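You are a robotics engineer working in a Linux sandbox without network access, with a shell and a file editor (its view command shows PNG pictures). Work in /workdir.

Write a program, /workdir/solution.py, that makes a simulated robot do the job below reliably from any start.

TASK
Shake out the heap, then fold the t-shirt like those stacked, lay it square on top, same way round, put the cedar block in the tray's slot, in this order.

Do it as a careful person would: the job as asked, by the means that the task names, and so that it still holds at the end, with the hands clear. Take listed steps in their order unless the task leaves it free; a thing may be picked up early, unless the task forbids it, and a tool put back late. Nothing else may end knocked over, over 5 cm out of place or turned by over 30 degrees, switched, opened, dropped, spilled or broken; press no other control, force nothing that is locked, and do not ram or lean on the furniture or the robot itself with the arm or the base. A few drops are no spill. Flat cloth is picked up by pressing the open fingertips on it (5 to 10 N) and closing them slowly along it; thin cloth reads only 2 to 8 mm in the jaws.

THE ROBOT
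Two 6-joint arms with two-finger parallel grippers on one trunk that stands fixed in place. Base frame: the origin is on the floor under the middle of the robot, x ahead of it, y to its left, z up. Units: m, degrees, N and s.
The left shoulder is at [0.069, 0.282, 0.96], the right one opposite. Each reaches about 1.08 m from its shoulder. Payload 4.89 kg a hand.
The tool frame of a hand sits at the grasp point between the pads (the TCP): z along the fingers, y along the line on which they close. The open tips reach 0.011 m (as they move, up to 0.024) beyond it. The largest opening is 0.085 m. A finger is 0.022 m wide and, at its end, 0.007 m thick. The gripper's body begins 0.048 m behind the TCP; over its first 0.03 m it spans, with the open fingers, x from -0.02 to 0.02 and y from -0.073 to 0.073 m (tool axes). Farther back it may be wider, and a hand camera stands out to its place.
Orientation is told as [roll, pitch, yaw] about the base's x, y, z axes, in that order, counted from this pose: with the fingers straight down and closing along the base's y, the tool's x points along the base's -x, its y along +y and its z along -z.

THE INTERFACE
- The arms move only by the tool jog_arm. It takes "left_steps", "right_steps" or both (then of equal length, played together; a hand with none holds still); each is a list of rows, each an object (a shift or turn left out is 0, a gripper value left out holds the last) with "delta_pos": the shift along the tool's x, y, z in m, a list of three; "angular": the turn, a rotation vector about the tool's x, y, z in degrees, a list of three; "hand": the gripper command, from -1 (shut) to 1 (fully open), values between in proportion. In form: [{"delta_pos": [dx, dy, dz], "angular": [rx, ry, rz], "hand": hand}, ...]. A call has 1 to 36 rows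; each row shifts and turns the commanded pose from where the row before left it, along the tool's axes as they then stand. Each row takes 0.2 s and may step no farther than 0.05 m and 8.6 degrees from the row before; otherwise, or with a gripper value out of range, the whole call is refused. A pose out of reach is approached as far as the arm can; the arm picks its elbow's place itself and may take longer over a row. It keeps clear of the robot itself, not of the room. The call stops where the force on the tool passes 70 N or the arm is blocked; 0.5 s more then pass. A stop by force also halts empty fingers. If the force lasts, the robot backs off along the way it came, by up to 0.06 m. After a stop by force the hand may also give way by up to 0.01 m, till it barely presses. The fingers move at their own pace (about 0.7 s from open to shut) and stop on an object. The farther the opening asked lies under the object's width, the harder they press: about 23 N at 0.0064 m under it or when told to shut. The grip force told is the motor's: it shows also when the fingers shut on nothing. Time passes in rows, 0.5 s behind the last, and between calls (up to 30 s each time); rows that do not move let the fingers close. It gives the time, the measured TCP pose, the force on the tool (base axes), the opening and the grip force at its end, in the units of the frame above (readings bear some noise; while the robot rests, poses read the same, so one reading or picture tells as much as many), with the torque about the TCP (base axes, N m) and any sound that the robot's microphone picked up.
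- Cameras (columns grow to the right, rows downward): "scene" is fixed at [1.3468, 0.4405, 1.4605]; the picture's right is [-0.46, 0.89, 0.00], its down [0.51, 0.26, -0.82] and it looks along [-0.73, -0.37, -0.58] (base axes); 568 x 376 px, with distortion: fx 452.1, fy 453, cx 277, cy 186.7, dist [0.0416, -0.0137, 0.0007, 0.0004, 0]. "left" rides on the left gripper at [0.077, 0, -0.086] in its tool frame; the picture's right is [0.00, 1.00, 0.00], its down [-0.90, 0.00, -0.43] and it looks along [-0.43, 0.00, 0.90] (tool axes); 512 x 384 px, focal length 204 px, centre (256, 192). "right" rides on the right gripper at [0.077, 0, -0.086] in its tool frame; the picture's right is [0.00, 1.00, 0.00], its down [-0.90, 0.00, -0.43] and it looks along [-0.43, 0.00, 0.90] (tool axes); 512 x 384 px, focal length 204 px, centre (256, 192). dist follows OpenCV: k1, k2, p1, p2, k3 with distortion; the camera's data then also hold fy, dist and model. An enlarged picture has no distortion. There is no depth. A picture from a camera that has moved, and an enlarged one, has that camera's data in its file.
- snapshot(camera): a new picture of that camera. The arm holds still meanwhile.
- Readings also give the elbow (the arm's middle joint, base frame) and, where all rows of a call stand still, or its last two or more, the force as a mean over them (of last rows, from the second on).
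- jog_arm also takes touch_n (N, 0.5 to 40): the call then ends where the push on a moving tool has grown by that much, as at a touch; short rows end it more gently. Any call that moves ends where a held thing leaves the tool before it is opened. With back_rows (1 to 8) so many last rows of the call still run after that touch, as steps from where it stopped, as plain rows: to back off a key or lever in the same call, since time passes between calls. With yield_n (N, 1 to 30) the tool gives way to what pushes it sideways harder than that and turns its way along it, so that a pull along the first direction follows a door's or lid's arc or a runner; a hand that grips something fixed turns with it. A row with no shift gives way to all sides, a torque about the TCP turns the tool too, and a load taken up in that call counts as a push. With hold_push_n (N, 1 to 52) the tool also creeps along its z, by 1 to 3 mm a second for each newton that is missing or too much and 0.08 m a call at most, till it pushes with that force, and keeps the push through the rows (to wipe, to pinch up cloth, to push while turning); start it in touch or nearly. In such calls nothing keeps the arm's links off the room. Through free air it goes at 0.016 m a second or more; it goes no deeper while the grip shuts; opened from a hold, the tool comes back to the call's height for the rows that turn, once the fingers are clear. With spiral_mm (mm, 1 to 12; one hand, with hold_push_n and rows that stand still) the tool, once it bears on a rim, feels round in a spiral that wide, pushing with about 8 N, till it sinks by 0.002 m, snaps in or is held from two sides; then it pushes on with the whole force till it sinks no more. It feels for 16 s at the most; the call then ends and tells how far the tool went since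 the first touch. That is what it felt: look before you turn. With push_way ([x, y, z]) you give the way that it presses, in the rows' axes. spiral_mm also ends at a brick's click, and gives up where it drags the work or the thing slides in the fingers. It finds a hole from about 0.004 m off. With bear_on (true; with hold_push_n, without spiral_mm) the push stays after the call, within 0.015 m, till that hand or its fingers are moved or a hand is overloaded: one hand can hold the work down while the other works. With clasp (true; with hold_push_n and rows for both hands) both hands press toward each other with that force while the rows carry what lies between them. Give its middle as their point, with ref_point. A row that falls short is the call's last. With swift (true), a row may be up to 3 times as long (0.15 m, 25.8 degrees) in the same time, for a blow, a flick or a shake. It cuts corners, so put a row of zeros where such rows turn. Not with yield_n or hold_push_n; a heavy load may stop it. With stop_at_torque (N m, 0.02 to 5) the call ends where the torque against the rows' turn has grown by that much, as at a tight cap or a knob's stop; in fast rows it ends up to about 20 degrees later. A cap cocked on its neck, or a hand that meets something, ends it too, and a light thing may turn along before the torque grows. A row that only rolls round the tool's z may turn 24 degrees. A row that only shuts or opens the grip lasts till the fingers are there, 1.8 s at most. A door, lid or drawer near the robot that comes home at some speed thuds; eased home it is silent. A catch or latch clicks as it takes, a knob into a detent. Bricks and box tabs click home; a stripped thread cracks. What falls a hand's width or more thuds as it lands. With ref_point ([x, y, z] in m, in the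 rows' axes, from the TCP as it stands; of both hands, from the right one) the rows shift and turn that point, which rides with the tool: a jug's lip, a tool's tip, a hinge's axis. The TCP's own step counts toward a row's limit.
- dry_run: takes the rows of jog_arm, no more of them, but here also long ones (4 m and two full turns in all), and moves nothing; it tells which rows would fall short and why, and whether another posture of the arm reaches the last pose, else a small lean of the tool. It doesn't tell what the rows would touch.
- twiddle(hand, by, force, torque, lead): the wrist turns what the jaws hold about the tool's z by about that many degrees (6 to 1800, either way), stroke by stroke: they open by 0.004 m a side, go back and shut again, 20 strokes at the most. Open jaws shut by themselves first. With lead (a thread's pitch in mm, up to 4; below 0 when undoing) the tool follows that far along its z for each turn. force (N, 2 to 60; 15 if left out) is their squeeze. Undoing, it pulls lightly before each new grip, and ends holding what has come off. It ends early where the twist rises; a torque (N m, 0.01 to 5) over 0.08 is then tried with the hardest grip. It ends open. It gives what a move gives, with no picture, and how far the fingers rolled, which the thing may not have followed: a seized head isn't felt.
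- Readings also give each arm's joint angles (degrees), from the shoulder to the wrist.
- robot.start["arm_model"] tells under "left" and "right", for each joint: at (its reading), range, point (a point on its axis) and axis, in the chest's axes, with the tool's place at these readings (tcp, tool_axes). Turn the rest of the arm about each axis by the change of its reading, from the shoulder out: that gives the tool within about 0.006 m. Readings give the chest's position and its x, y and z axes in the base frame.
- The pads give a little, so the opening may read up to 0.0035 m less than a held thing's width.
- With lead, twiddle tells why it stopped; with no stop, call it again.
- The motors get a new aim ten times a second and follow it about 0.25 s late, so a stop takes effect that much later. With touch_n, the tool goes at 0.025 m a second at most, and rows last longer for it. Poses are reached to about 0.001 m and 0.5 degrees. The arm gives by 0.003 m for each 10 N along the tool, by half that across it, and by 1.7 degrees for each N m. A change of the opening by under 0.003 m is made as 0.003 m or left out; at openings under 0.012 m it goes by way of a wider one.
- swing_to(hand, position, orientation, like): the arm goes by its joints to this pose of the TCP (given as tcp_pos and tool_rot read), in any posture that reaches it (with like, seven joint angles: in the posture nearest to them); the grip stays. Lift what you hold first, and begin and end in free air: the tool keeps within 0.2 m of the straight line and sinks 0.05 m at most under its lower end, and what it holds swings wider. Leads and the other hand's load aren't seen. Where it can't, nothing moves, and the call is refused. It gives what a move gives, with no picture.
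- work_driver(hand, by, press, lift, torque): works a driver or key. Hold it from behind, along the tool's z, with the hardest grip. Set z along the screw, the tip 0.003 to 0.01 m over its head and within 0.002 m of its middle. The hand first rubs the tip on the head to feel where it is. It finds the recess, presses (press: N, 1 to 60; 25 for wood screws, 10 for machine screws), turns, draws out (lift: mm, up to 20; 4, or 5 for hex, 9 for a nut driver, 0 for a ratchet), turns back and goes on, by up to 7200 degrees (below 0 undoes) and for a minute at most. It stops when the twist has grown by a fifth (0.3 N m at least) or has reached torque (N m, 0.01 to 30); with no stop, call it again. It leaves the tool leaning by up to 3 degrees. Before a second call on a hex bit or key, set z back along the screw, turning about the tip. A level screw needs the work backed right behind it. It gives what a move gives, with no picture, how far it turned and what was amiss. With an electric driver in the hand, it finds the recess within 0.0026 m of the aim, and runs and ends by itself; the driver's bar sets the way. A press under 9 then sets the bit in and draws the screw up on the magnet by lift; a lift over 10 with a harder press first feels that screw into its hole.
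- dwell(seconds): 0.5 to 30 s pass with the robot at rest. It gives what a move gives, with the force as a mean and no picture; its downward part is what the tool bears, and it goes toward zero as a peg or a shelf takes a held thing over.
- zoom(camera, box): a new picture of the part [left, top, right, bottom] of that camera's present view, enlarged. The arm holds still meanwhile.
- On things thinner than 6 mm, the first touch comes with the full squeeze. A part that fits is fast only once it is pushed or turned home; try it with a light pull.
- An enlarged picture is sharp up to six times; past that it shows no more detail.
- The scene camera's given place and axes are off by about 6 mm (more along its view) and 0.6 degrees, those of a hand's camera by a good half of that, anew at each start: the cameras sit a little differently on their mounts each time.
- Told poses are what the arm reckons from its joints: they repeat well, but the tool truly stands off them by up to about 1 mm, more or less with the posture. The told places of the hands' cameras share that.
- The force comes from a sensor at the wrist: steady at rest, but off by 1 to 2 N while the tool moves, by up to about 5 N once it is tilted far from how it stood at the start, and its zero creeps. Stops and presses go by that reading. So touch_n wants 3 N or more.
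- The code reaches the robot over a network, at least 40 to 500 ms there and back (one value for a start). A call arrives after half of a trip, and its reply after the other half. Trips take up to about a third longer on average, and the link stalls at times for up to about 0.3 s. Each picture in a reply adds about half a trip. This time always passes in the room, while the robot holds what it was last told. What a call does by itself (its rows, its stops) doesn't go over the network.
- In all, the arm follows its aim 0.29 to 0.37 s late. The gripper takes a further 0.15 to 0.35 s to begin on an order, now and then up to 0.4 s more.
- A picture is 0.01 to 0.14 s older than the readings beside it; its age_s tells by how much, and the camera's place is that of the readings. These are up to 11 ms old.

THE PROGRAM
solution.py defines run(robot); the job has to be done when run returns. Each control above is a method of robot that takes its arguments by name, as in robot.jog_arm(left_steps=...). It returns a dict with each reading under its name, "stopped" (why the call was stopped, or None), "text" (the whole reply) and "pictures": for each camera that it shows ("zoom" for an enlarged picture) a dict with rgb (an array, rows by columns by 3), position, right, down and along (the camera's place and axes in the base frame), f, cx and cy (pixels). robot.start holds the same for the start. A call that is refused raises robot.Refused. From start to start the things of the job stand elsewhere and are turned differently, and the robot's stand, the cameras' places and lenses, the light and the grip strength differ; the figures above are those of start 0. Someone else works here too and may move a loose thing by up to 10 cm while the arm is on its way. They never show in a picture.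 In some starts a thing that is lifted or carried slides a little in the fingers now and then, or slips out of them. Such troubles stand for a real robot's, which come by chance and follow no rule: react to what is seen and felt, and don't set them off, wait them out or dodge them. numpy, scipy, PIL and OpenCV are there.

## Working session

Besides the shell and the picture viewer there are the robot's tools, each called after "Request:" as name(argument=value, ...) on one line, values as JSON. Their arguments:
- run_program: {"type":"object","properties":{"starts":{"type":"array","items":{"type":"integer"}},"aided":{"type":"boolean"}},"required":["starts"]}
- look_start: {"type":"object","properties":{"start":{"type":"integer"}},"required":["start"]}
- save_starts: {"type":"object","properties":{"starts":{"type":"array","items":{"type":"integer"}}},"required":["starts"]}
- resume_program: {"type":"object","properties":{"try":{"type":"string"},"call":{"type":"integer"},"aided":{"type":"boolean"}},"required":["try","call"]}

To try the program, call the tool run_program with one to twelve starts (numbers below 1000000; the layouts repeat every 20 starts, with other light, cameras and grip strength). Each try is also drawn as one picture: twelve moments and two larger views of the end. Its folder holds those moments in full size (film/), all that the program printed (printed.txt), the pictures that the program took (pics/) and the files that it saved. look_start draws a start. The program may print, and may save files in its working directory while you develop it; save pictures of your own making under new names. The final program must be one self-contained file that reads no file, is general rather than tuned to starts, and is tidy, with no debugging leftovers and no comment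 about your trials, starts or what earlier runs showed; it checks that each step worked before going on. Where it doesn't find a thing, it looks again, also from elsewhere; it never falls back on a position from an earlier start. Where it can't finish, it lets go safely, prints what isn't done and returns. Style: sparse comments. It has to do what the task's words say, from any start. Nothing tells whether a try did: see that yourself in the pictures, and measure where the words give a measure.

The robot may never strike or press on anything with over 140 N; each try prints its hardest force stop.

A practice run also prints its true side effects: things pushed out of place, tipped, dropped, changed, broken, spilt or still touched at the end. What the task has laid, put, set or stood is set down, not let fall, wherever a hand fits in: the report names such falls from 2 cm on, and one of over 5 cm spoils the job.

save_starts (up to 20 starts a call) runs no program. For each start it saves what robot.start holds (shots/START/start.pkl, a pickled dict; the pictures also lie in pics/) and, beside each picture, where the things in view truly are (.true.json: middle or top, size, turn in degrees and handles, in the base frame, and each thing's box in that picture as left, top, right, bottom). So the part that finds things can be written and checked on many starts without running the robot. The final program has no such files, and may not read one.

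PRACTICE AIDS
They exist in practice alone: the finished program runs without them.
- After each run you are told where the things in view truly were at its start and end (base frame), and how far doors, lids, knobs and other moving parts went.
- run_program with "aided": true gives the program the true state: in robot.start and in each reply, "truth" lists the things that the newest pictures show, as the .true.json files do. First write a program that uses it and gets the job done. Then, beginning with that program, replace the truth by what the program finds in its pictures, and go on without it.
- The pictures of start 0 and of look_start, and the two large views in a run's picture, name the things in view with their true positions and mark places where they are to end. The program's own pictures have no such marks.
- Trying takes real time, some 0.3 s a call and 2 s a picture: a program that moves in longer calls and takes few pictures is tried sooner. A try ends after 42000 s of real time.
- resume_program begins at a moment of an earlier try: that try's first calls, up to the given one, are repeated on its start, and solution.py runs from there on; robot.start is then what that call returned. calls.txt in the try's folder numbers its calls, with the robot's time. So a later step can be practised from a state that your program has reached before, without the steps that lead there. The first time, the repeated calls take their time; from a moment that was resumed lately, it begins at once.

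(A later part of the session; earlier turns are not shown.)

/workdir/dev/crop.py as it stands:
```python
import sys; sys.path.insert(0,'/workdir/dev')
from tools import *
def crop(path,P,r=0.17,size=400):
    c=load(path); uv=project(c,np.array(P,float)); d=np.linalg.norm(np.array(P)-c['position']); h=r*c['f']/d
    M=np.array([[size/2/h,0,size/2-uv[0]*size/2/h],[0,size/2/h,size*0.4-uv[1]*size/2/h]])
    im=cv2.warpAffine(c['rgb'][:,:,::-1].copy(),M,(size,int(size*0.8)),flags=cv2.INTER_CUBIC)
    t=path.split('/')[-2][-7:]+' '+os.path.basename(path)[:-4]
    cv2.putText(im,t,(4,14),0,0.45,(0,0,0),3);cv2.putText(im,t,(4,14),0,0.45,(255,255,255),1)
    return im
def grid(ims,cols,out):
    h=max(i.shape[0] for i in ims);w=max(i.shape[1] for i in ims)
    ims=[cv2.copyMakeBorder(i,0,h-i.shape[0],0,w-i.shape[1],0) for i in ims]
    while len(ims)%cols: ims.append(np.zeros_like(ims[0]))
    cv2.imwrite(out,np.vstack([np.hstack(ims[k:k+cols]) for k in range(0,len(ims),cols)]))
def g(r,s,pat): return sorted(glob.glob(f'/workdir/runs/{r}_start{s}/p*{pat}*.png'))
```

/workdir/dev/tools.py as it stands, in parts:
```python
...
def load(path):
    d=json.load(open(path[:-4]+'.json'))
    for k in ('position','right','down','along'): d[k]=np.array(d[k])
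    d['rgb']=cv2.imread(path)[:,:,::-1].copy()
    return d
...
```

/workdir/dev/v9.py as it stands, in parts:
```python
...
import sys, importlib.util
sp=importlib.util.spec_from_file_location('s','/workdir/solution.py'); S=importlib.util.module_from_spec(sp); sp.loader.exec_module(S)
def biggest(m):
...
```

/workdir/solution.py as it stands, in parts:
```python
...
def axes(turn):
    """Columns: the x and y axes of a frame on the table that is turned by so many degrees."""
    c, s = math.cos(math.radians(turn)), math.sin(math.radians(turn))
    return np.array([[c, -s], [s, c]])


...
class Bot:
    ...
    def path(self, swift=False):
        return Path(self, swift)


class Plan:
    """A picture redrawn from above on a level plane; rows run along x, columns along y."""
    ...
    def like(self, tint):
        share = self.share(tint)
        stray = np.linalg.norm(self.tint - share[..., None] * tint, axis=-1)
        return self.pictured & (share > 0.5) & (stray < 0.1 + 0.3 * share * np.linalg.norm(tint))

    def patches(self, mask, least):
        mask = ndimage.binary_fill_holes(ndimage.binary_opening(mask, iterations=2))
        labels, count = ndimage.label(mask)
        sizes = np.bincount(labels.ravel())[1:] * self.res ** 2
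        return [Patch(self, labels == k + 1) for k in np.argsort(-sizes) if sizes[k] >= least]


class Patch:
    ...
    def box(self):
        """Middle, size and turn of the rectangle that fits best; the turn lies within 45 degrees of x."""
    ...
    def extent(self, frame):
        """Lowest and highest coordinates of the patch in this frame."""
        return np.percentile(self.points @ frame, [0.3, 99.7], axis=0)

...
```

View /workdir/dev/a.png

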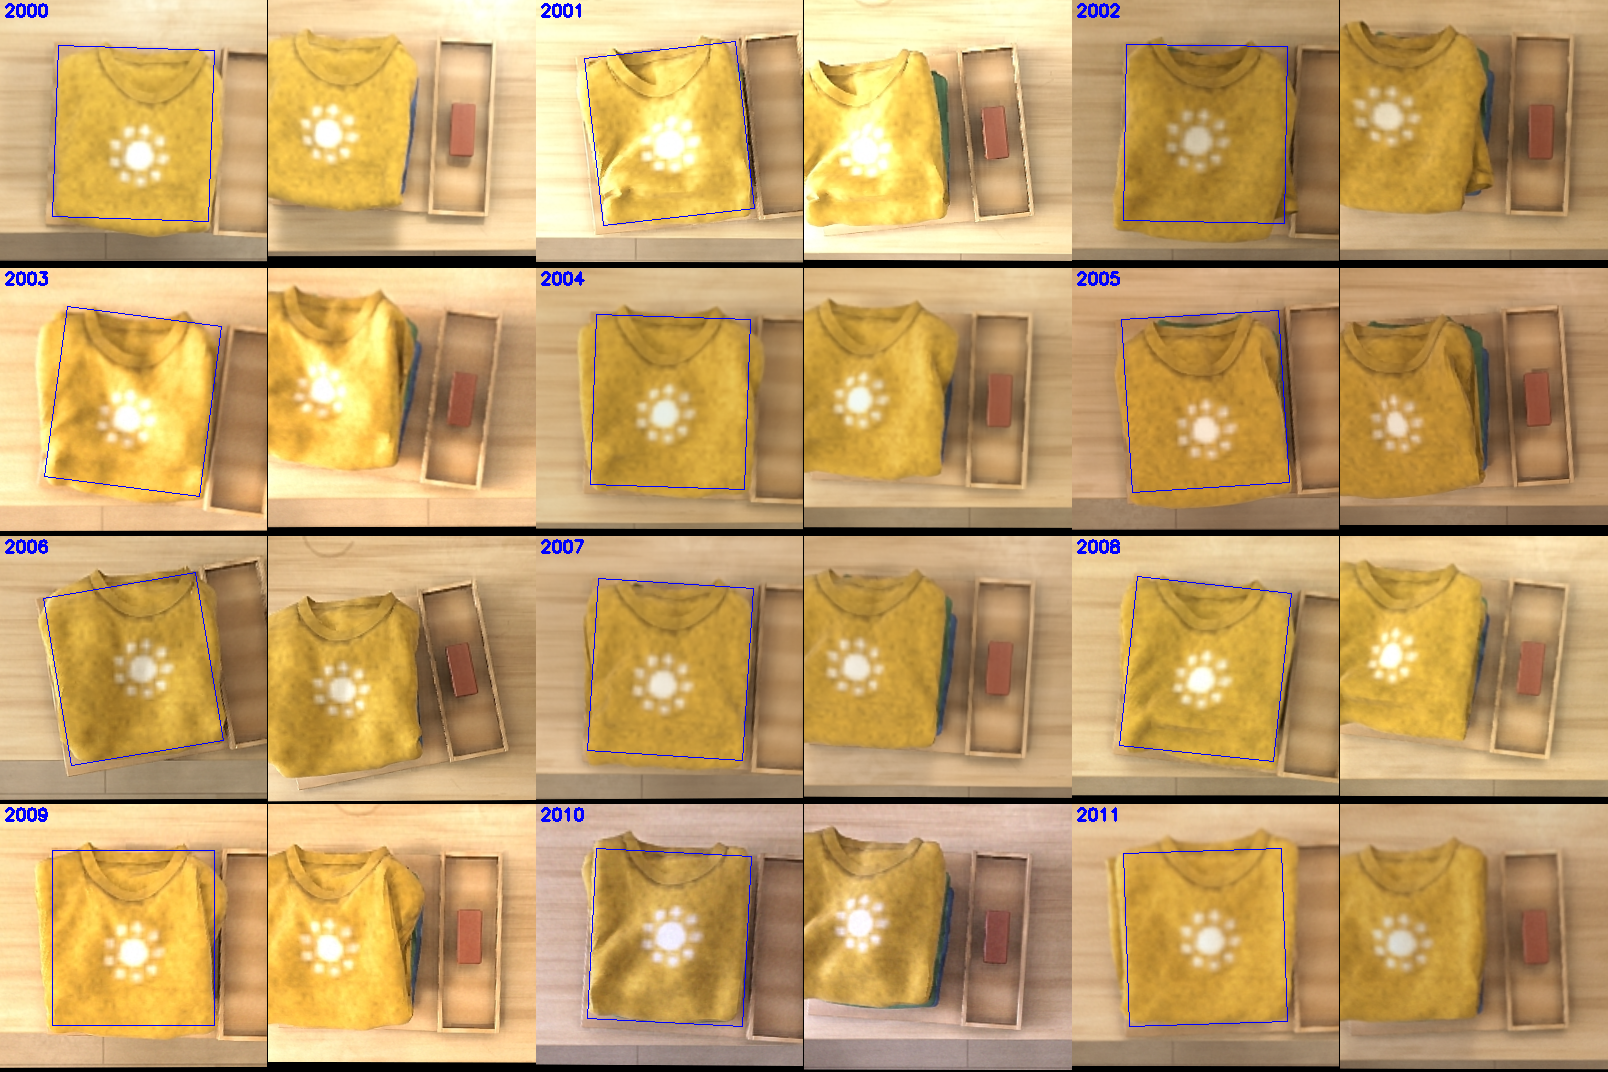

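```bash
cd /workdir && python3 - <<'EOF'
import json,glob
for s in (1000,1001,1004):
    for f in sorted(glob.glob(f'shots/{s}/**/*.true.json',recursive=True))[:3]:
        d=json.load(open(f))
        items=d if isinstance(d,list) else d.get('things',d)
        for t in items:
            if 'shirt' in str(t.get('name')): print(f.split('/')[-1],json.dumps(t)[:420])
    print()
EOF
grep -l -i 'truth\|TRUE' runs/02[012]*/log.txt 2>/dev/null | head; grep -n -i truth dev/devlog.py; ls dev; ls runs | sed 's/_start.*//' | uniq -c
```

```text
000_left.true.json {"name": "yellow t-shirt", "centre": [0.821, 0.065, 0.887], "corners": [[0.765, 0.146, 0.857], [0.751, 0.027, 0.852], [0.889, -0.024, 0.876], [0.887, 0.11, 0.864]], "top_z": 0.964, "own_corners": [[0.888, 0.097, 0.854], [0.819, 0.099, 0.852], [0.757, 0.137, 0.855], [0.856, -0.025, 0.855]], "lies_open": 0.18, "neck": [0.758, 0.02, 0.859], "box": [150, 231, 215, 308]}
000_left.true.json {"name": "folded green t-shirt", "centre": [0.782, 0.549, 0.909], "size": [0.18, 0.199, 0.02], "yaw": -93.0, "tilt": 0, "foot_top_z": [0.899, 0.919], "box": [370, 219, 458, 289]}
000_right.true.json {"name": "yellow t-shirt", "centre": [0.821, 0.065, 0.887], "corners": [[0.765, 0.146, 0.857], [0.751, 0.027, 0.852], [0.889, -0.024, 0.876], [0.887, 0.11, 0.864]], "top_z": 0.964, "own_corners": [[0.888, 0.097, 0.854], [0.819, 0.099, 0.852], [0.757, 0.137, 0.855], [0.856, -0.025, 0.855]], "lies_open": 0.18, "neck": [0.758, 0.02, 0.859], "box": [316, 232, 399, 289]}
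000_right.true.json {"name": "folded green t-shirt", "centre": [0.782, 0.549, 0.909], "size": [0.18, 0.199, 0.02], "yaw": -93.0, "tilt": 0, "foot_top_z": [0.899, 0.919]}
000_scene.true.json {"name": "yellow t-shirt", "centre": [0.821, 0.065, 0.887], "corners": [[0.765, 0.146, 0.857], [0.751, 0.027, 0.852], [0.889, -0.024, 0.876], [0.887, 0.11, 0.864]], "top_z": 0.964, "own_corners": [[0.888, 0.097, 0.854], [0.819, 0.099, 0.852], [0.757, 0.137, 0.855], [0.856, -0.025, 0.855]], "lies_open": 0.18, "neck": [0.758, 0.02, 0.859], "box": [341, 175, 405, 252]}
000_scene.true.json {"name": "folded green t-shirt", "centre": [0.782, 0.549, 0.909], "size": [0.18, 0.199, 0.02], "yaw": -93.0, "tilt": 0, "foot_top_z": [0.899, 0.919], "box": [360, 82, 425, 118]}

000_left.true.json {"name": "yellow t-shirt", "centre": [0.819, 0.076, 0.887], "corners": [[0.751, 0.164, 0.876], [0.753, 0.03, 0.864], [0.875, -0.006, 0.857], [0.889, 0.113, 0.852]], "top_z": 0.964, "own_corners": [[0.752, 0.043, 0.854], [0.821, 0.041, 0.852], [0.883, 0.003, 0.855], [0.784, 0.165, 0.855]], "lies_open": 0.18, "neck": [0.882, 0.12, 0.859], "box": [110, 208, 200, 273]}
000_left.true.json {"name": "folded green t-shirt", "centre": [0.754, 0.526, 0.909], "size": [0.18, 0.199, 0.02], "yaw": -83.0, "tilt": 0, "foot_top_z": [0.899, 0.919], "box": [327, 175, 426, 259]}
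000_left.true.json {"name": "folded white t-shirt", "centre": [0.754, 0.534, 0.888], "size": [0.18, 0.199, 0.02], "yaw": -82.0, "tilt": 0, "foot_top_z": [0.876, 0.901], "box": [329, 171, 420, 224]}
000_left.true.json {"name": "folded blue t-shirt", "centre": [0.75, 0.527, 0.868], "size": [0.18, 0.199, 0.02], "yaw": -84.0, "tilt": 0, "foot_top_z": [0.855, 0.88], "box": [321, 166, 411, 242]}
000_right.true.json {"name": "yellow t-shirt", "centre": [0.819, 0.076, 0.887], "corners": [[0.751, 0.164, 0.876], [0.753, 0.03, 0.864], [0.875, -0.006, 0.857], [0.889, 0.113, 0.852]], "top_z": 0.964, "own_corners": [[0.752, 0.043, 0.854], [0.821, 0.041, 0.852], [0.883, 0.003, 0.855], [0.784, 0.165, 0.855]], "lies_open": 0.18, "neck": [0.882, 0.12, 0.859], "box": [315, 229, 401, 284]}
000_right.true.json {"name": "folded green t-shirt", "centre": [0.754, 0.526, 0.909], "size": [0.18, 0.199, 0.02], "yaw": -83.0, "tilt": 0, "foot_top_z": [0.899, 0.919]}
000_right.true.json {"name": "folded white t-shirt", "centre": [0.754, 0.534, 0.888], "size": [0.18, 0.199, 0.02], "yaw": -82.0, "tilt": 0, "foot_top_z": [0.876, 0.901]}
000_right.true.json {"name": "folded blue t-shirt", "centre": [0.75, 0.527, 0.868], "size": [0.18, 0.199, 0.02], "yaw": -84.0, "tilt": 0, "foot_top_z": [0.855, 0.88], "box": [500, 238, 512, 263]}
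000_scene.true.json {"name": "yellow t-shirt", "centre": [0.819, 0.076, 0.887], "corners": [[0.751, 0.164, 0.876], [0.753, 0.03, 0.864], [0.875, -0.006, 0.857], [0.889, 0.113, 0.852]], "top_z": 0.964, "own_corners": [[0.752, 0.043, 0.854], [0.821, 0.041, 0.852], [0.883, 0.003, 0.855], [0.784, 0.165, 0.855]], "lies_open": 0.18, "neck": [0.882, 0.12, 0.859], "box": [326, 194, 394, 276]}
000_scene.true.json {"name": "folded green t-shirt", "centre": [0.754, 0.526, 0.909], "size": [0.18, 0.199, 0.02], "yaw": -83.0, "tilt": 0, "foot_top_z": [0.899, 0.919], "box": [386, 79, 463, 135]}
000_scene.true.json {"name": "folded white t-shirt", "centre": [0.754, 0.534, 0.888], "size": [0.18, 0.199, 0.02], "yaw": -82.0, "tilt": 0, "foot_top_z": [0.876, 0.901], "box": [386, 111, 460, 138]}
000_scene.true.json {"name": "folded blue t-shirt", "centre": [0.75, 0.527, 0.868], "size": [0.18, 0.199, 0.02], "yaw": -84.0, "tilt": 0, "foot_top_z": [0.855, 0.88], "box": [381, 104, 455, 144]}

000_left.true.json {"name": "yellow t-shirt", "centre": [0.821, 0.065, 0.887], "corners": [[0.765, 0.146, 0.857], [0.751, 0.027, 0.852], [0.889, -0.024, 0.876], [0.887, 0.11, 0.864]], "top_z": 0.964, "own_corners": [[0.888, 0.097, 0.854], [0.819, 0.099, 0.852], [0.757, 0.137, 0.855], [0.856, -0.025, 0.855]], "lies_open": 0.18, "neck": [0.758, 0.02, 0.859], "box": [160, 236, 208, 296]}
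000_right.true.json {"name": "yellow t-shirt", "centre": [0.821, 0.065, 0.887], "corners": [[0.765, 0.146, 0.857], [0.751, 0.027, 0.852], [0.889, -0.024, 0.876], [0.887, 0.11, 0.864]], "top_z": 0.964, "own_corners": [[0.888, 0.097, 0.854], [0.819, 0.099, 0.852], [0.757, 0.137, 0.855], [0.856, -0.025, 0.855]], "lies_open": 0.18, "neck": [0.758, 0.02, 0.859], "box": [318, 233, 402, 285]}
000_scene.true.json {"name": "yellow t-shirt", "centre": [0.821, 0.065, 0.887], "corners": [[0.765, 0.146, 0.857], [0.751, 0.027, 0.852], [0.889, -0.024, 0.876], [0.887, 0.11, 0.864]], "top_z": 0.964, "own_corners": [[0.888, 0.097, 0.854], [0.819, 0.099, 0.852], [0.757, 0.137, 0.855], [0.856, -0.025, 0.855]], "lies_open": 0.18, "neck": [0.758, 0.02, 0.859], "box": [200, 229, 306, 310]}

runs/021_start1006/log.txt
runs/021_start1009/log.txt
runs/021_start1010/log.txt
runs/021_start1018/log.txt
runs/021_start1021/log.txt
runs/021_start1022/log.txt
runs/021_start1025/log.txt
runs/021_start1029/log.txt
runs/021_start1030/log.txt
runs/021_start1032/log.txt
7:        self.n = 0; self.k = 0; self.real = 0; self.f = open('log.txt', 'a'); self.truth = robot.start.get('truth')
15:        if r.get('truth'): self.truth = r['truth']
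25:            if t and r.get('truth') and t['own_corners'] != getattr(self, 'was', 0): self.was = t['own_corners']; self.log('     T', t['own_corners'], t['neck'], t['lies_open'], t['top_z'])
28:        for t in self.truth or []:
31:        for t in self.truth or []:
38:        d['truth'] = self.shirt(); d['state'] = {k: v for k, v in self.state.items() if k.startswith(('left_', 'right_'))}
a.png
b.png
build.sh
core.py
core_010.py
core_013.py
core_014.py
core_016.py
core_017.py
core_021.py
core_022.py
crop.py
devlog.py
e1.py
e2.py
e3.py
e4.py
e5.py
e6.py
e7.py
fake.py
final.sh
harness.py
inject.py
job.py
job_010.py
job_011.py
job_012.py
job_013.py
job_014.py
job_016.py
job_017.py
job_021.py
job_022.py
lib.py
lib0.py
mont.py
replay.py
see.py
see_010.py
see_011.py
see_013.py
see_014.py
see_016.py
see_017.py
see_021.py
see_022.py
solution_016.py
solution_017.py
solution_021.py
solution_023.py
t10.py
t11.py
t12.py
t13.py
t14.py
t15.py
t16.py
t17.py
t18.py
t19.py
t20.py
t21.py
t22.py
t23.py
t24.py
t25.py
t26.py
t27.py
t28.py
t29.py
t3.py
t30.py
t31.py
t32.py
t33.py
t4.py
t5.py
t6.py
t7.py
t8.py
t9.py
tools.py
v1.py
v2.py
v3.py
v4.py
v5.py
v6.py
v7.py
v8.py
v9.py
      1 003
     12 004
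      6 005
      3 006
      3 007
      6 008
      6 009
      6 010
      6 011
      6 012
      6 013
      6 014
      1 015
      6 016
     12 017
     12 021
      6 022
     12 023
```

```bash
cd /workdir/dev && cat > t34.py <<'EOF'
from crop import *
import sys, importlib.util
sp=importlib.util.spec_from_file_location('s','/workdir/solution.py'); S=importlib.util.module_from_spec(sp); sp.loader.exec_module(S)
def num(f): return int(os.path.basename(f).split('_')[0][1:])
for d in sorted(glob.glob('/workdir/runs/0[012]*')):
    fs=sorted(glob.glob(d+'/p[0-9]*.png'),key=num); ks=[i for i,f in enumerate(fs) if 'stacked' in f]
    if not ks: continue
    k=ks[-1]; c=load(fs[k-2]); T=c.get('truth')
    if not T or not T.get('corners'): continue
    P=np.array(T['corners'])[:,:2]
    pa=S.Plan(c,0.932); m=np.array(T['centre'][:2]); i=((m+(-0.03,0.05)-pa.low)/pa.res).astype(int); tint=np.median(pa.tint[i[0]-6:i[0]+6,i[1]-4:i[1]+4].reshape(-1,2),axis=0)
    ps=pa.patches(pa.like(tint),0.01)
    if not ps: continue
    t=ps[0]; ma,sa,ta=t.box(); L=(P-ma)@S.axes(ta)
    e=np.ptp(t.extent(S.axes(ta)),axis=0)
    print(d[-13:],'box',np.round(sa*1000),'extent',np.round(e*1000),'true corner extent',np.round(np.ptp(L,axis=0)*1000),'corners',np.round(L*1000).astype(int).tolist(),'top',T['top_z'])
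EOF
python3 t34.py
```

```text
ns/009_start0 box [194. 196.] extent [202. 196.] true corner extent [199. 192.] corners [[-94, -81], [98, -104], [105, 74], [-84, 88]] top 0.952
ns/009_start1 box [205. 191.] extent [210. 190.] true corner extent [198. 167.] corners [[-89, 85], [-86, -79], [107, -71], [109, 88]] top 0.957
ns/009_start3 box [200. 185.] extent [200. 184.] true corner extent [198. 175.] corners [[-90, -79], [107, -90], [87, 85], [-89, 86]] top 0.953
ns/009_start7 box [195. 192.] extent [200. 200.] true corner extent [203. 172.] corners [[-83, 86], [-88, -84], [114, -79], [99, 88]] top 0.956
ns/009_start8 box [202. 203.] extent [201. 204.] true corner extent [196. 194.] corners [[-85, -102], [107, -79], [97, 93], [-89, 86]] top 0.957
ns/010_start7 box [188. 183.] extent [187. 184.] true corner extent [184. 176.] corners [[-84, -87], [92, -82], [82, 89], [-91, 76]] top 0.953
ns/010_start8 box [189. 192.] extent [188. 192.] true corner extent [175. 196.] corners [[-82, -74], [87, -101], [93, 95], [-83, 90]] top 0.953
s/011_start10 box [182. 184.] extent [182. 188.] true corner extent [173. 189.] corners [[-85, -78], [69, -100], [88, 89], [-85, 87]] top 0.959
s/011_start14 box [188. 214.] extent [189. 216.] true corner extent [159. 246.] corners [[-90, 97], [-87, -71], [61, -139], [69, 106]] top 0.95
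ns/011_start5 box [195. 228.] extent [195. 227.] true corner extent [178. 233.] corners [[-83, 92], [-92, -85], [71, -123], [87, 110]] top 0.953
ns/011_start6 box [192. 202.] extent [193. 202.] true corner extent [172. 205.] corners [[-81, 96], [-94, -59], [75, -99], [78, 106]] top 0.953
s/012_start13 box [192. 204.] extent [194. 206.] true corner extent [170. 196.] corners [[-88, 84], [-84, -90], [82, -89], [79, 106]] top 0.955
ns/013_start0 box [192. 188.] extent [191. 191.] true corner extent [173. 178.] corners [[-86, -85], [84, -99], [86, 79], [-86, 77]] top 0.955
ns/013_start1 box [192. 189.] extent [193. 189.] true corner extent [188. 171.] corners [[-81, 75], [-91, -78], [96, -79], [88, 92]] top 0.954
s/013_start19 box [194. 178.] extent [195. 186.] true corner extent [185. 184.] corners [[-84, 83], [-92, -70], [93, -77], [85, 107]] top 0.956
ns/013_start2 box [203. 181.] extent [212. 182.] true corner extent [217. 165.] corners [[-110, -66], [107, -80], [88, 85], [-80, 80]] top 0.959
ns/013_start3 box [192. 213.] extent [191. 215.] true corner extent [184. 223.] corners [[-97, -79], [81, -116], [87, 108], [-70, 97]] top 0.955
ns/014_start4 box [192. 182.] extent [195. 181.] true corner extent [171. 183.] corners [[-89, 71], [-85, -85], [76, -94], [82, 89]] top 0.956
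022_start1041 box [194. 176.] extent [194. 175.] true corner extent [193. 174.] corners [[-90, 76], [-82, -89], [103, -64], [76, 85]] top 0.959
022_start1042 box [186. 162.] extent [187. 160.] true corner extent [200. 154.] corners [[-70, 80], [-86, -75], [114, -46], [92, 77]] top 0.959
022_start1043 box [194. 169.] extent [195. 167.] true corner extent [188. 160.] corners [[-94, -82], [94, -77], [92, 71], [-94, 78]] top 0.958
022_start1044 box [188. 192.] extent [190. 192.] true corner extent [178. 185.] corners [[-78, 91], [-86, -71], [81, -94], [92, 87]] top 0.958
022_start1045 box [189. 171.] extent [190. 172.] true corner extent [182. 165.] corners [[-89, 79], [-91, -76], [91, -86], [88, 75]] top 0.956
022_start1046 box [190. 179.] extent [190. 180.] true corner extent [184. 176.] corners [[-91, 71], [-90, -79], [79, -88], [92, 88]] top 0.956
```

Request:
run_program(starts=[2012,2013,2014,2015,2016,2017,2018,2019,3100,3207,3313,3418], aided=false)

```text
start 2012: the program ran to its end; ended at 262 s after 131 calls; force stops 0; side effects: none; picture: runs/024_start2012/film.png
truly, at the start (base frame, m): yellow t-shirt middle [0.819, 0.076, 0.887], its own corners (two of the hem, then the upper outer ends) [[0.752, 0.043, 0.854], [0.821, 0.041, 0.852], [0.883, 0.003, 0.855], [0.784, 0.165, 0.855]], the middle of its top edge [0.882, 0.12, 0.859], 18% lying open; cedar block middle [0.708, -0.229, 0.86], turned -93.0 degrees; tray's slot top [0.755, 0.37, 0.858], turned -87.0 degrees; folded green t-shirt middle [0.747, 0.52, 0.909], turned -87.0 degrees
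truly, at the end (base frame, m): yellow t-shirt middle [0.736, 0.526, 0.933], its own corners (two of the hem, then the upper outer ends) [[0.813, 0.598, 0.922], [0.78, 0.479, 0.932], [0.774, 0.457, 0.927], [0.743, 0.58, 0.928]], the middle of its top edge [0.847, 0.526, 0.92], 31% lying open; cedar block middle [0.76, 0.365, 0.868], turned -88.0 degrees; tray's slot top [0.755, 0.366, 0.858], turned -88.0 degrees; eyelet press lever middle [1.045, -0.23, 1.149], turned to -0.0 degrees (shut 0.0, open 50.0)
truly, parts that move: eyelet press lever turns from 0 (shut) to 50 (open) degrees: -0 at the start, -0 to -0 on the way, -0 at the end; work table second drawer slides from 0 (shut) to 296 (open) mm: 0 at the start, 0 to 0 on the way, 0 at the end; work table third drawer slides from 0 (shut) to 296 (open) mm: 0 at the start, 0 to 0 on the way, 0 at the end; eyelet press ram slides from 0 (shut) to 22 (open) mm: -0 at the start, -0 to -0 on the way, -0 at the end; label printer power switch turns from -7 (shut) to 7 (open) degrees: -7 at the start, -7 to -7 on the way, -7 at the end; heat press heat dial turns from 0 (shut) to 180 (open) degrees: 0 at the start, 0 to 0 on the way, 0 at the end; label printer lid turns from 0 (shut) to 100 (open) degrees: -0 at the start, -0 to -0 on the way, -0 at the end
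Spreading the t-shirt again: the left hand has lost the cloth
Done: the t-shirt is on the pile and the cedar block in the slot.

start 2013: the program ran to its end; ended at 318 s after 142 calls; force stops 0; side effects: none; picture: runs/024_start2013/film.png
truly, at the start (base frame, m): yellow t-shirt middle [0.821, 0.065, 0.887], its own corners (two of the hem, then the upper outer ends) [[0.888, 0.097, 0.854], [0.819, 0.099, 0.852], [0.757, 0.137, 0.855], [0.856, -0.025, 0.855]], the middle of its top edge [0.758, 0.02, 0.859], 18% lying open; cedar block middle [0.713, -0.249, 0.86], turned -88.0 degrees; tray's slot top [0.76, 0.393, 0.858], turned -89.0 degrees
truly, at the end (base frame, m): yellow t-shirt middle [0.756, 0.536, 0.932], its own corners (two of the hem, then the upper outer ends) [[0.846, 0.585, 0.924], [0.813, 0.501, 0.938], [0.803, 0.518, 0.934], [0.802, 0.541, 0.924]], the middle of its top edge [0.859, 0.534, 0.919], 31% lying open; cedar block middle [0.762, 0.389, 0.868], turned -89.0 degrees; tray's slot top [0.76, 0.389, 0.858], turned -89.0 degrees; eyelet press lever middle [1.045, -0.23, 1.149], turned to -0.0 degrees (shut 0.0, open 50.0)
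truly, parts that move: eyelet press lever turns from 0 (shut) to 50 (open) degrees: -0 at the start, -0 to -0 on the way, -0 at the end; work table second drawer slides from 0 (shut) to 296 (open) mm: 0 at the start, 0 to 0 on the way, 0 at the end; work table third drawer slides from 0 (shut) to 296 (open) mm: 0 at the start, 0 to 0 on the way, 0 at the end; eyelet press ram slides from 0 (shut) to 22 (open) mm: -0 at the start, -0 to -0 on the way, -0 at the end; label printer power switch turns from -7 (shut) to 7 (open) degrees: -7 at the start, -7 to -7 on the way, -7 at the end; label printer lid turns from 0 (shut) to 100 (open) degrees: -0 at the start, -0 to -0 on the way, -0 at the end; heat press heat dial turns from 0 (shut) to 180 (open) degrees: 0 at the start, 0 to 0 on the way, 0 at the end
Done: the t-shirt is on the pile and the cedar block in the slot.

start 2014: the program ran to its end; ended at 257 s after 120 calls; force stops 0; side effects: none; picture: runs/024_start2014/film.png
truly, at the start (base frame, m): yellow t-shirt middle [0.819, 0.076, 0.887], its own corners (two of the hem, then the upper outer ends) [[0.752, 0.043, 0.854], [0.821, 0.041, 0.852], [0.883, 0.003, 0.855], [0.784, 0.165, 0.855]], the middle of its top edge [0.882, 0.12, 0.859], 18% lying open; cedar block middle [0.728, -0.24, 0.86], turned -85.0 degrees; tray's slot top [0.744, 0.393, 0.858], turned -90.0 degrees
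truly, at the end (base frame, m): yellow t-shirt middle [0.74, 0.544, 0.933], its own corners (two of the hem, then the upper outer ends) [[0.827, 0.598, 0.924], [0.824, 0.513, 0.926], [0.777, 0.488, 0.929], [0.762, 0.573, 0.928]], the middle of its top edge [0.841, 0.552, 0.921], 27% lying open; cedar block middle [0.743, 0.392, 0.868], turned -90.0 degrees; tray's slot top [0.745, 0.391, 0.858], turned -90.0 degrees; eyelet press lever middle [1.045, -0.23, 1.149], turned to -0.0 degrees (shut 0.0, open 50.0)
truly, parts that move: eyelet press lever turns from 0 (shut) to 50 (open) degrees: -0 at the start, -0 to -0 on the way, -0 at the end; work table second drawer slides from 0 (shut) to 296 (open) mm: 0 at the start, 0 to 0 on the way, 0 at the end; work table third drawer slides from 0 (shut) to 296 (open) mm: 0 at the start, 0 to 0 on the way, 0 at the end; eyelet press ram slides from 0 (shut) to 22 (open) mm: -0 at the start, -0 to -0 on the way, -0 at the end; parcel scale tare button slides from 0 (shut) to 2 (open) mm: -0 at the start, -0 to -0 on the way, -0 at the end; label printer power switch turns from -7 (shut) to 7 (open) degrees: -7 at the start, -7 to -7 on the way, -7 at the end; label printer lid turns from 0 (shut) to 100 (open) degrees: -0 at the start, -0 to -0 on the way, -0 at the end; heat press heat dial turns from 0 (shut) to 180 (open) degrees: 0 at the start, 0 to 0 on the way, 0 at the end
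Done: the t-shirt is on the pile and the cedar block in the slot.

start 2015: the program ran to its end; ended at 582 s after 225 calls; force stops 0; side effects: none; picture: runs/024_start2015/film.png
truly, at the start (base frame, m): yellow t-shirt middle [0.819, 0.076, 0.887], its own corners (two of the hem, then the upper outer ends) [[0.752, 0.043, 0.854], [0.821, 0.041, 0.852], [0.883, 0.003, 0.855], [0.784, 0.165, 0.855]], the middle of its top edge [0.882, 0.12, 0.859], 18% lying open; cedar block middle [0.699, -0.245, 0.86], turned -86.0 degrees; tray's slot top [0.754, 0.391, 0.858], turned -99.0 degrees
truly, at the end (base frame, m): yellow t-shirt middle [0.763, 0.55, 0.933], its own corners (two of the hem, then the upper outer ends) [[0.837, 0.575, 0.934], [0.854, 0.492, 0.929], [0.784, 0.561, 0.924], [0.807, 0.569, 0.938]], the middle of its top edge [0.865, 0.511, 0.926], 28% lying open; cedar block middle [0.751, 0.396, 0.868], turned -99.0 degrees; tray's slot top [0.755, 0.395, 0.858], turned -99.0 degrees; eyelet press lever middle [1.045, -0.23, 1.149], turned to -0.0 degrees (shut 0.0, open 50.0)
truly, parts that move: eyelet press lever turns from 0 (shut) to 50 (open) degrees: -0 at the start, -0 to -0 on the way, -0 at the end; work table third drawer slides from 0 (shut) to 296 (open) mm: 0 at the start, 0 to 0 on the way, 0 at the end; work table second drawer slides from 0 (shut) to 296 (open) mm: 0 at the start, 0 to 0 on the way, 0 at the end; eyelet press ram slides from 0 (shut) to 22 (open) mm: -0 at the start, -0 to -0 on the way, -0 at the end; label printer power switch turns from -7 (shut) to 7 (open) degrees: -7 at the start, -7 to -7 on the way, -7 at the end; heat press heat dial turns from 0 (shut) to 180 (open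) degrees: 0 at the start, 0 to 0 on the way, 0 at the end; label printer lid turns from 0 (shut) to 100 (open) degrees: -0 at the start, -0 to -0 on the way, -0 at the end
Done: the t-shirt is on the pile and the cedar block in the slot.

start 2016: the program ran to its end; ended at 231 s after 122 calls; force stops 0; side effects: none; picture: runs/024_start2016/film.png
truly, at the start (base frame, m): yellow t-shirt middle [0.819, 0.076, 0.887], its own corners (two of the hem, then the upper outer ends) [[0.752, 0.043, 0.854], [0.821, 0.041, 0.852], [0.883, 0.003, 0.855], [0.784, 0.165, 0.855]], the middle of its top edge [0.882, 0.12, 0.859], 18% lying open; cedar block middle [0.734, -0.243, 0.86], turned -100.0 degrees; tray's slot top [0.764, 0.37, 0.858], turned -98.0 degrees; folded green t-shirt middle [0.784, 0.519, 0.909], turned -97.0 degrees; wooden tray middle [0.778, 0.478, 0.859], turned -98.0 degrees
truly, at the end (base frame, m): yellow t-shirt middle [0.77, 0.511, 0.934], its own corners (two of the hem, then the upper outer ends) [[0.871, 0.537, 0.925], [0.841, 0.47, 0.935], [0.75, 0.464, 0.929], [0.792, 0.492, 0.932]], the middle of its top edge [0.873, 0.506, 0.924], 27% lying open; cedar block middle [0.762, 0.367, 0.868], turned -97.0 degrees; tray's slot top [0.763, 0.366, 0.858], turned -97.0 degrees; eyelet press lever middle [1.045, -0.23, 1.149], turned to -0.0 degrees (shut 0.0, open 50.0)
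truly, parts that move: eyelet press lever turns from 0 (shut) to 50 (open) degrees: -0 at the start, -0 to -0 on the way, -0 at the end; work table second drawer slides from 0 (shut) to 296 (open) mm: 0 at the start, 0 to 0 on the way, 0 at the end; work table third drawer slides from 0 (shut) to 296 (open) mm: 0 at the start, 0 to 0 on the way, 0 at the end; eyelet press ram slides from 0 (shut) to 22 (open) mm: -0 at the start, -0 to -0 on the way, -0 at the end; parcel scale tare button slides from 0 (shut) to 2 (open) mm: -0 at the start, -0 to -0 on the way, -0 at the end; label printer power switch turns from -7 (shut) to 7 (open) degrees: -7 at the start, -7 to -7 on the way, -7 at the end; label printer lid turns from 0 (shut) to 100 (open) degrees: -0 at the start, -0 to -0 on the way, -0 at the end; heat press heat dial turns from 0 (shut) to 180 (open) degrees: 0 at the start, 0 to 0 on the way, 0 at the end
Done: the t-shirt is on the pile and the cedar block in the slot.

start 2017: the program ran to its end; ended at 265 s after 121 calls; force stops 0; side effects: none; picture: runs/024_start2017/film.png
truly, at the start (base frame, m): yellow t-shirt middle [0.819, 0.076, 0.887], its own corners (two of the hem, then the upper outer ends) [[0.752, 0.043, 0.854], [0.821, 0.041, 0.852], [0.883, 0.003, 0.855], [0.784, 0.165, 0.855]], the middle of its top edge [0.882, 0.12, 0.859], 18% lying open; cedar block middle [0.716, -0.232, 0.86], turned -67.0 degrees; tray's slot top [0.752, 0.391, 0.858], turned -100.0 degrees; folded green t-shirt middle [0.778, 0.54, 0.909], turned -99.0 degrees; wooden tray middle [0.77, 0.499, 0.859], turned -100.0 degrees; folded white t-shirt middle [0.778, 0.545, 0.888], turned -98.0 degrees; folded blue t-shirt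 middle [0.771, 0.54, 0.868], turned -101.0 degrees
truly, at the end (base frame, m): yellow t-shirt middle [0.769, 0.537, 0.934], its own corners (two of the hem, then the upper outer ends) [[0.88, 0.587, 0.931], [0.838, 0.501, 0.936], [0.788, 0.488, 0.93], [0.782, 0.531, 0.933]], the middle of its top edge [0.865, 0.524, 0.922], 27% lying open; cedar block middle [0.755, 0.389, 0.868], turned -100.0 degrees; tray's slot top [0.755, 0.389, 0.858], turned -101.0 degrees; eyelet press lever middle [1.045, -0.23, 1.149], turned to -0.0 degrees (shut 0.0, open 50.0)
truly, parts that move: eyelet press lever turns from 0 (shut) to 50 (open) degrees: -0 at the start, -0 to -0 on the way, -0 at the end; work table second drawer slides from 0 (shut) to 296 (open) mm: 0 at the start, 0 to 0 on the way, 0 at the end; work table third drawer slides from 0 (shut) to 296 (open) mm: 0 at the start, 0 to 0 on the way, 0 at the end; eyelet press ram slides from 0 (shut) to 22 (open) mm: -0 at the start, -0 to -0 on the way, -0 at the end; label printer power switch turns from -7 (shut) to 7 (open) degrees: -7 at the start, -7 to -7 on the way, -7 at the end; label printer lid turns from 0 (shut) to 100 (open) degrees: -0 at the start, -0 to -0 on the way, -0 at the end; heat press heat dial turns from 0 (shut) to 180 (open) degrees: 0 at the start, 0 to 0 on the way, 0 at the end
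Done: the t-shirt is on the pile and the cedar block in the slot.

start 2018: the program ran to its end; ended at 237 s after 132 calls; force stops 0; side effects: none; picture: runs/024_start2018/film.png
truly, at the start (base frame, m): yellow t-shirt middle [0.821, 0.065, 0.887], its own corners (two of the hem, then the upper outer ends) [[0.888, 0.097, 0.854], [0.819, 0.099, 0.852], [0.757, 0.137, 0.855], [0.856, -0.025, 0.855]], the middle of its top edge [0.758, 0.02, 0.859], 18% lying open; cedar block middle [0.73, -0.24, 0.86], turned -64.0 degrees; tray's slot top [0.749, 0.369, 0.858], turned -94.0 degrees; folded green t-shirt middle [0.759, 0.519, 0.909], turned -94.0 degrees; wooden tray middle [0.756, 0.478, 0.859], turned -94.0 degrees; folded white t-shirt middle [0.761, 0.524, 0.888], turned -93.0 degrees
truly, at the end (base frame, m): yellow t-shirt middle [0.745, 0.523, 0.933], its own corners (two of the hem, then the upper outer ends) [[0.839, 0.557, 0.928], [0.83, 0.48, 0.929], [0.767, 0.517, 0.923], [0.759, 0.496, 0.936]], the middle of its top edge [0.847, 0.523, 0.922], 28% lying open; cedar block middle [0.748, 0.371, 0.868], turned -94.0 degrees; tray's slot top [0.751, 0.369, 0.858], turned -94.0 degrees; eyelet press lever middle [1.045, -0.23, 1.149], turned to -0.0 degrees (shut 0.0, open 50.0)
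truly, parts that move: eyelet press lever turns from 0 (shut) to 50 (open) degrees: -0 at the start, -0 to -0 on the way, -0 at the end; work table second drawer slides from 0 (shut) to 296 (open) mm: 0 at the start, 0 to 0 on the way, 0 at the end; work table third drawer slides from 0 (shut) to 296 (open) mm: 0 at the start, 0 to 0 on the way, 0 at the end; eyelet press ram slides from 0 (shut) to 22 (open) mm: -0 at the start, -0 to -0 on the way, -0 at the end; label printer power switch turns from -7 (shut) to 7 (open) degrees: -7 at the start, -7 to -7 on the way, -7 at the end; label printer lid turns from 0 (shut) to 100 (open) degrees: -0 at the start, -0 to -0 on the way, -0 at the end; heat press heat dial turns from 0 (shut) to 180 (open) degrees: 0 at the start, 0 to 0 on the way, 0 at the end
Done: the t-shirt is on the pile and the cedar block in the slot.

start 2019: the program ran to its end; ended at 580 s after 255 calls; force stops 0; side effects: none; picture: runs/024_start2019/film.png
truly, at the start (base frame, m): yellow t-shirt middle [0.819, 0.076, 0.887], its own corners (two of the hem, then the upper outer ends) [[0.752, 0.043, 0.854], [0.821, 0.041, 0.852], [0.883, 0.003, 0.855], [0.784, 0.165, 0.855]], the middle of its top edge [0.882, 0.12, 0.859], 18% lying open; cedar block middle [0.728, -0.238, 0.86], turned -114.0 degrees; tray's slot top [0.782, 0.395, 0.858], turned -85.0 degrees; folded green t-shirt middle [0.769, 0.545, 0.909], turned -85.0 degrees; wooden tray middle [0.772, 0.503, 0.859], turned -85.0 degrees; folded white t-shirt middle [0.77, 0.553, 0.888], turned -84.0 degrees; folded blue t-shirt middle [0.765, 0.546, 0.868], turned -86.0 degrees
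truly, at the end (base frame, m): yellow t-shirt middle [0.752, 0.545, 0.932], its own corners (two of the hem, then the upper outer ends) [[0.844, 0.574, 0.926], [0.842, 0.495, 0.929], [0.775, 0.505, 0.927], [0.738, 0.584, 0.928]], the middle of its top edge [0.848, 0.565, 0.929], 27% lying open; cedar block middle [0.777, 0.397, 0.868], turned -85.0 degrees; tray's slot top [0.781, 0.396, 0.858], turned -85.0 degrees; eyelet press lever middle [1.045, -0.23, 1.149], turned to -0.0 degrees (shut 0.0, open 50.0)
truly, parts that move: eyelet press lever turns from 0 (shut) to 50 (open) degrees: -0 at the start, -0 to -0 on the way, -0 at the end; work table second drawer slides from 0 (shut) to 296 (open) mm: 0 at the start, 0 to 0 on the way, 0 at the end; work table third drawer slides from 0 (shut) to 296 (open) mm: 0 at the start, 0 to 0 on the way, 0 at the end; eyelet press ram slides from 0 (shut) to 22 (open) mm: -0 at the start, -0 to -0 on the way, -0 at the end; label printer power switch turns from -7 (shut) to 7 (open) degrees: -7 at the start, -7 to -7 on the way, -7 at the end; label printer print button slides from 0 (shut) to 2 (open) mm: -0 at the start, -0 to -0 on the way, -0 at the end; heat press heat dial turns from 0 (shut) to 180 (open) degrees: 0 at the start, 0 to 0 on the way, 0 at the end; label printer lid turns from 0 (shut) to 100 (open) degrees: -0 at the start, -0 to -0 on the way, -0 at the end
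Spreading the t-shirt again: a point is out of reach
Starting over with the t-shirt: the t-shirt would not lie flat
Done: the t-shirt is on the pile and the cedar block in the slot.

start 3100: the program ran to its end; ended at 241 s after 132 calls; force stops 0; side effects: none; picture: runs/024_start3100/film.png
truly, at the start (base frame, m): yellow t-shirt middle [0.821, 0.065, 0.887], its own corners (two of the hem, then the upper outer ends) [[0.888, 0.097, 0.854], [0.819, 0.099, 0.852], [0.757, 0.137, 0.855], [0.856, -0.025, 0.855]], the middle of its top edge [0.758, 0.02, 0.859], 18% lying open; cedar block middle [0.726, -0.266, 0.86], turned -108.0 degrees; tray's slot top [0.772, 0.398, 0.858], turned -94.0 degrees; folded green t-shirt middle [0.782, 0.549, 0.909], turned -93.0 degrees; folded white t-shirt middle [0.784, 0.554, 0.888], turned -92.0 degrees; wooden tray middle [0.779, 0.507, 0.859], turned -94.0 degrees; folded blue t-shirt middle [0.778, 0.548, 0.868], turned -95.0 degrees
truly, at the end (base frame, m): yellow t-shirt middle [0.753, 0.557, 0.933], its own corners (two of the hem, then the upper outer ends) [[0.854, 0.593, 0.927], [0.831, 0.545, 0.932], [0.791, 0.548, 0.929], [0.751, 0.604, 0.934]], the middle of its top edge [0.858, 0.561, 0.921], 26% lying open; cedar block middle [0.766, 0.4, 0.868], turned -93.0 degrees; tray's slot top [0.772, 0.399, 0.858], turned -93.0 degrees; eyelet press lever middle [1.045, -0.23, 1.149], turned to -0.0 degrees (shut 0.0, open 50.0)
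truly, parts that move: eyelet press lever turns from 0 (shut) to 50 (open) degrees: -0 at the start, -0 to -0 on the way, -0 at the end; work table second drawer slides from 0 (shut) to 296 (open) mm: 0 at the start, 0 to 0 on the way, 0 at the end; work table third drawer slides from 0 (shut) to 296 (open) mm: 0 at the start, 0 to 0 on the way, 0 at the end; eyelet press ram slides from 0 (shut) to 22 (open) mm: -0 at the start, -0 to -0 on the way, -0 at the end; label printer power switch turns from -7 (shut) to 7 (open) degrees: -7 at the start, -7 to -7 on the way, -7 at the end; label printer lid turns from 0 (shut) to 100 (open) degrees: -0 at the start, -0 to -0 on the way, -0 at the end; heat press heat dial turns from 0 (shut) to 180 (open) degrees: 0 at the start, 0 to 0 on the way, 0 at the end
Done: the t-shirt is on the pile and the cedar block in the slot.

start 3207: the program ran to its end; ended at 278 s after 141 calls; force stops 0; side effects: none; picture: runs/024_start3207/film.png
truly, at the start (base frame, m): yellow t-shirt middle [0.819, 0.076, 0.887], its own corners (two of the hem, then the upper outer ends) [[0.752, 0.043, 0.854], [0.821, 0.041, 0.852], [0.883, 0.003, 0.855], [0.784, 0.166, 0.855]], the middle of its top edge [0.882, 0.121, 0.859], 18% lying open; cedar block middle [0.713, -0.248, 0.86], turned -107.0 degrees; tray's slot top [0.767, 0.395, 0.858], turned -92.0 degrees
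truly, at the end (base frame, m): yellow t-shirt middle [0.757, 0.548, 0.932], its own corners (two of the hem, then the upper outer ends) [[0.846, 0.6, 0.926], [0.839, 0.511, 0.932], [0.753, 0.492, 0.928], [0.755, 0.553, 0.926]], the middle of its top edge [0.86, 0.55, 0.921], 29% lying open; cedar block middle [0.765, 0.396, 0.868], turned -91.0 degrees; tray's slot top [0.766, 0.397, 0.858], turned -91.0 degrees; eyelet press lever middle [1.045, -0.23, 1.149], turned to -0.0 degrees (shut 0.0, open 50.0)
truly, parts that move: eyelet press lever turns from 0 (shut) to 50 (open) degrees: -0 at the start, -0 to -0 on the way, -0 at the end; work table third drawer slides from 0 (shut) to 296 (open) mm: 0 at the start, 0 to 0 on the way, 0 at the end; work table second drawer slides from 0 (shut) to 296 (open) mm: 0 at the start, 0 to 0 on the way, 0 at the end; eyelet press ram slides from 0 (shut) to 22 (open) mm: -0 at the start, -0 to -0 on the way, -0 at the end; parcel scale tare button slides from 0 (shut) to 2 (open) mm: -0 at the start, -0 to -0 on the way, -0 at the end; label printer power switch turns from -7 (shut) to 7 (open) degrees: -7 at the start, -7 to -7 on the way, -7 at the end; label printer lid turns from 0 (shut) to 100 (open) degrees: -0 at the start, -0 to -0 on the way, -0 at the end; heat press heat dial turns from 0 (shut) to 180 (open) degrees: 0 at the start, 0 to 0 on the way, 0 at the end
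Done: the t-shirt is on the pile and the cedar block in the slot.

start 3313: the program ran to its end; ended at 1440 s after 536 calls; force stops 0; side effects: none; picture: runs/024_start3313/film.png
truly, at the start (base frame, m): yellow t-shirt middle [0.821, 0.065, 0.887], its own corners (two of the hem, then the upper outer ends) [[0.888, 0.097, 0.854], [0.819, 0.099, 0.852], [0.757, 0.137, 0.855], [0.856, -0.025, 0.855]], the middle of its top edge [0.758, 0.02, 0.859], 18% lying open; cedar block middle [0.713, -0.249, 0.86], turned -88.0 degrees; tray's slot top [0.76, 0.393, 0.858], turned -89.0 degrees
truly, at the end (base frame, m): yellow t-shirt middle [0.775, 0.537, 0.932], its own corners (two of the hem, then the upper outer ends) [[0.844, 0.621, 0.911], [0.841, 0.423, 0.918], [0.801, 0.53, 0.943], [0.822, 0.567, 0.927]], the middle of its top edge [0.872, 0.546, 0.904], 33% lying open; cedar block middle [0.771, 0.381, 0.868], turned -91.0 degrees; tray's slot top [0.764, 0.381, 0.858], turned -91.0 degrees; eyelet press lever middle [1.045, -0.23, 1.149], turned to -0.0 degrees (shut 0.0, open 50.0)
truly, parts that move: eyelet press lever turns from 0 (shut) to 50 (open) degrees: -0 at the start, -0 to -0 on the way, -0 at the end; work table second drawer slides from 0 (shut) to 296 (open) mm: 0 at the start, 0 to 0 on the way, 0 at the end; work table third drawer slides from 0 (shut) to 296 (open) mm: 0 at the start, 0 to 0 on the way, 0 at the end; eyelet press ram slides from 0 (shut) to 22 (open) mm: -0 at the start, -0 to -0 on the way, -0 at the end; label printer power switch turns from -7 (shut) to 7 (open) degrees: -7 at the start, -7 to -7 on the way, -7 at the end; heat press heat dial turns from 0 (shut) to 180 (open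) degrees: 0 at the start, 0 to 0 on the way, 0 at the end; label printer lid turns from 0 (shut) to 100 (open) degrees: -0 at the start, -0 to -0 on the way, -0 at the end
Spreading the t-shirt again: the right hand has lost the cloth
Gripping again: a hand got no good hold of the cloth
Gripping again: a hand got no good hold of the cloth
Spreading the t-shirt again: a hand got no good hold of the cloth
Gripping again: a hand got no good hold of the cloth
Gripping again: a hand got no good hold of the cloth
Spreading the t-shirt again: a hand got no good hold of the cloth
Starting over with the t-shirt: it does not lie neatly on the pile
Spreading the t-shirt again: a hand got no good hold of the cloth
Spreading the t-shirt again: the right hand has lost the cloth
Gripping again: a hand got no good hold of the cloth
Gripping again: a hand got no good hold of the cloth
Spreading the t-shirt again: a point is out of reach
Starting over with the t-shirt: the t-shirt would not lie flat
Spreading the t-shirt again: a point is out of reach
Spreading the t-shirt again: a point is out of reach
Spreading the t-shirt again: an edge of the cloth is not where it was expected
Spreading the t-shirt again: an edge of the cloth is not where it was expected
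Gripping again: a hand got no good hold of the cloth
Done: the t-shirt is on the pile and the cedar block in the slot.

start 3418: the program ran to its end; ended at 292 s after 137 calls; force stops 0; side effects: none; picture: runs/024_start3418/film.png
truly, at the start (base frame, m): yellow t-shirt middle [0.821, 0.065, 0.887], its own corners (two of the hem, then the upper outer ends) [[0.888, 0.097, 0.854], [0.819, 0.099, 0.852], [0.757, 0.137, 0.855], [0.856, -0.025, 0.855]], the middle of its top edge [0.758, 0.02, 0.859], 18% lying open; cedar block middle [0.73, -0.24, 0.86], turned -64.0 degrees; tray's slot top [0.749, 0.369, 0.858], turned -94.0 degrees; folded green t-shirt middle [0.759, 0.519, 0.909], turned -94.0 degrees; folded white t-shirt middle [0.761, 0.524, 0.888], turned -93.0 degrees; wooden tray middle [0.756, 0.478, 0.859], turned -94.0 degrees; folded blue t-shirt middle [0.754, 0.518, 0.868], turned -95.0 degrees; eyelet press lever middle [1.045, -0.23, 1.149], turned to -0.0 degrees (shut 0.0, open 50.0)
truly, at the end (base frame, m): yellow t-shirt middle [0.75, 0.517, 0.934], its own corners (two of the hem, then the upper outer ends) [[0.832, 0.562, 0.927], [0.823, 0.446, 0.924], [0.765, 0.485, 0.924], [0.784, 0.509, 0.925]], the middle of its top edge [0.854, 0.501, 0.921], 30% lying open; cedar block middle [0.747, 0.367, 0.868], turned -95.0 degrees; tray's slot top [0.75, 0.368, 0.858], turned -94.0 degrees; eyelet press lever middle [1.045, -0.23, 1.149], turned to -0.0 degrees (shut 0.0, open 50.0)
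truly, parts that move: eyelet press lever turns from 0 (shut) to 50 (open) degrees: -0 at the start, -0 to -0 on the way, -0 at the end; work table second drawer slides from 0 (shut) to 296 (open) mm: 0 at the start, 0 to 0 on the way, 0 at the end; work table third drawer slides from 0 (shut) to 296 (open) mm: 0 at the start, 0 to 0 on the way, 0 at the end; eyelet press ram slides from 0 (shut) to 22 (open) mm: -0 at the start, -0 to -0 on the way, -0 at the end; label printer print button slides from 0 (shut) to 2 (open) mm: -0 at the start, -0 to -0 on the way, -0 at the end; label printer power switch turns from -7 (shut) to 7 (open) degrees: -7 at the start, -7 to -7 on the way, -7 at the end; parcel scale tare button slides from 0 (shut) to 2 (open) mm: -0 at the start, -0 to -0 on the way, -0 at the end; label printer lid turns from 0 (shut) to 100 (open) degrees: -0 at the start, -0 to -0 on the way, -0 at the end
Done: the t-shirt is on the pile and the cedar block in the slot.
```

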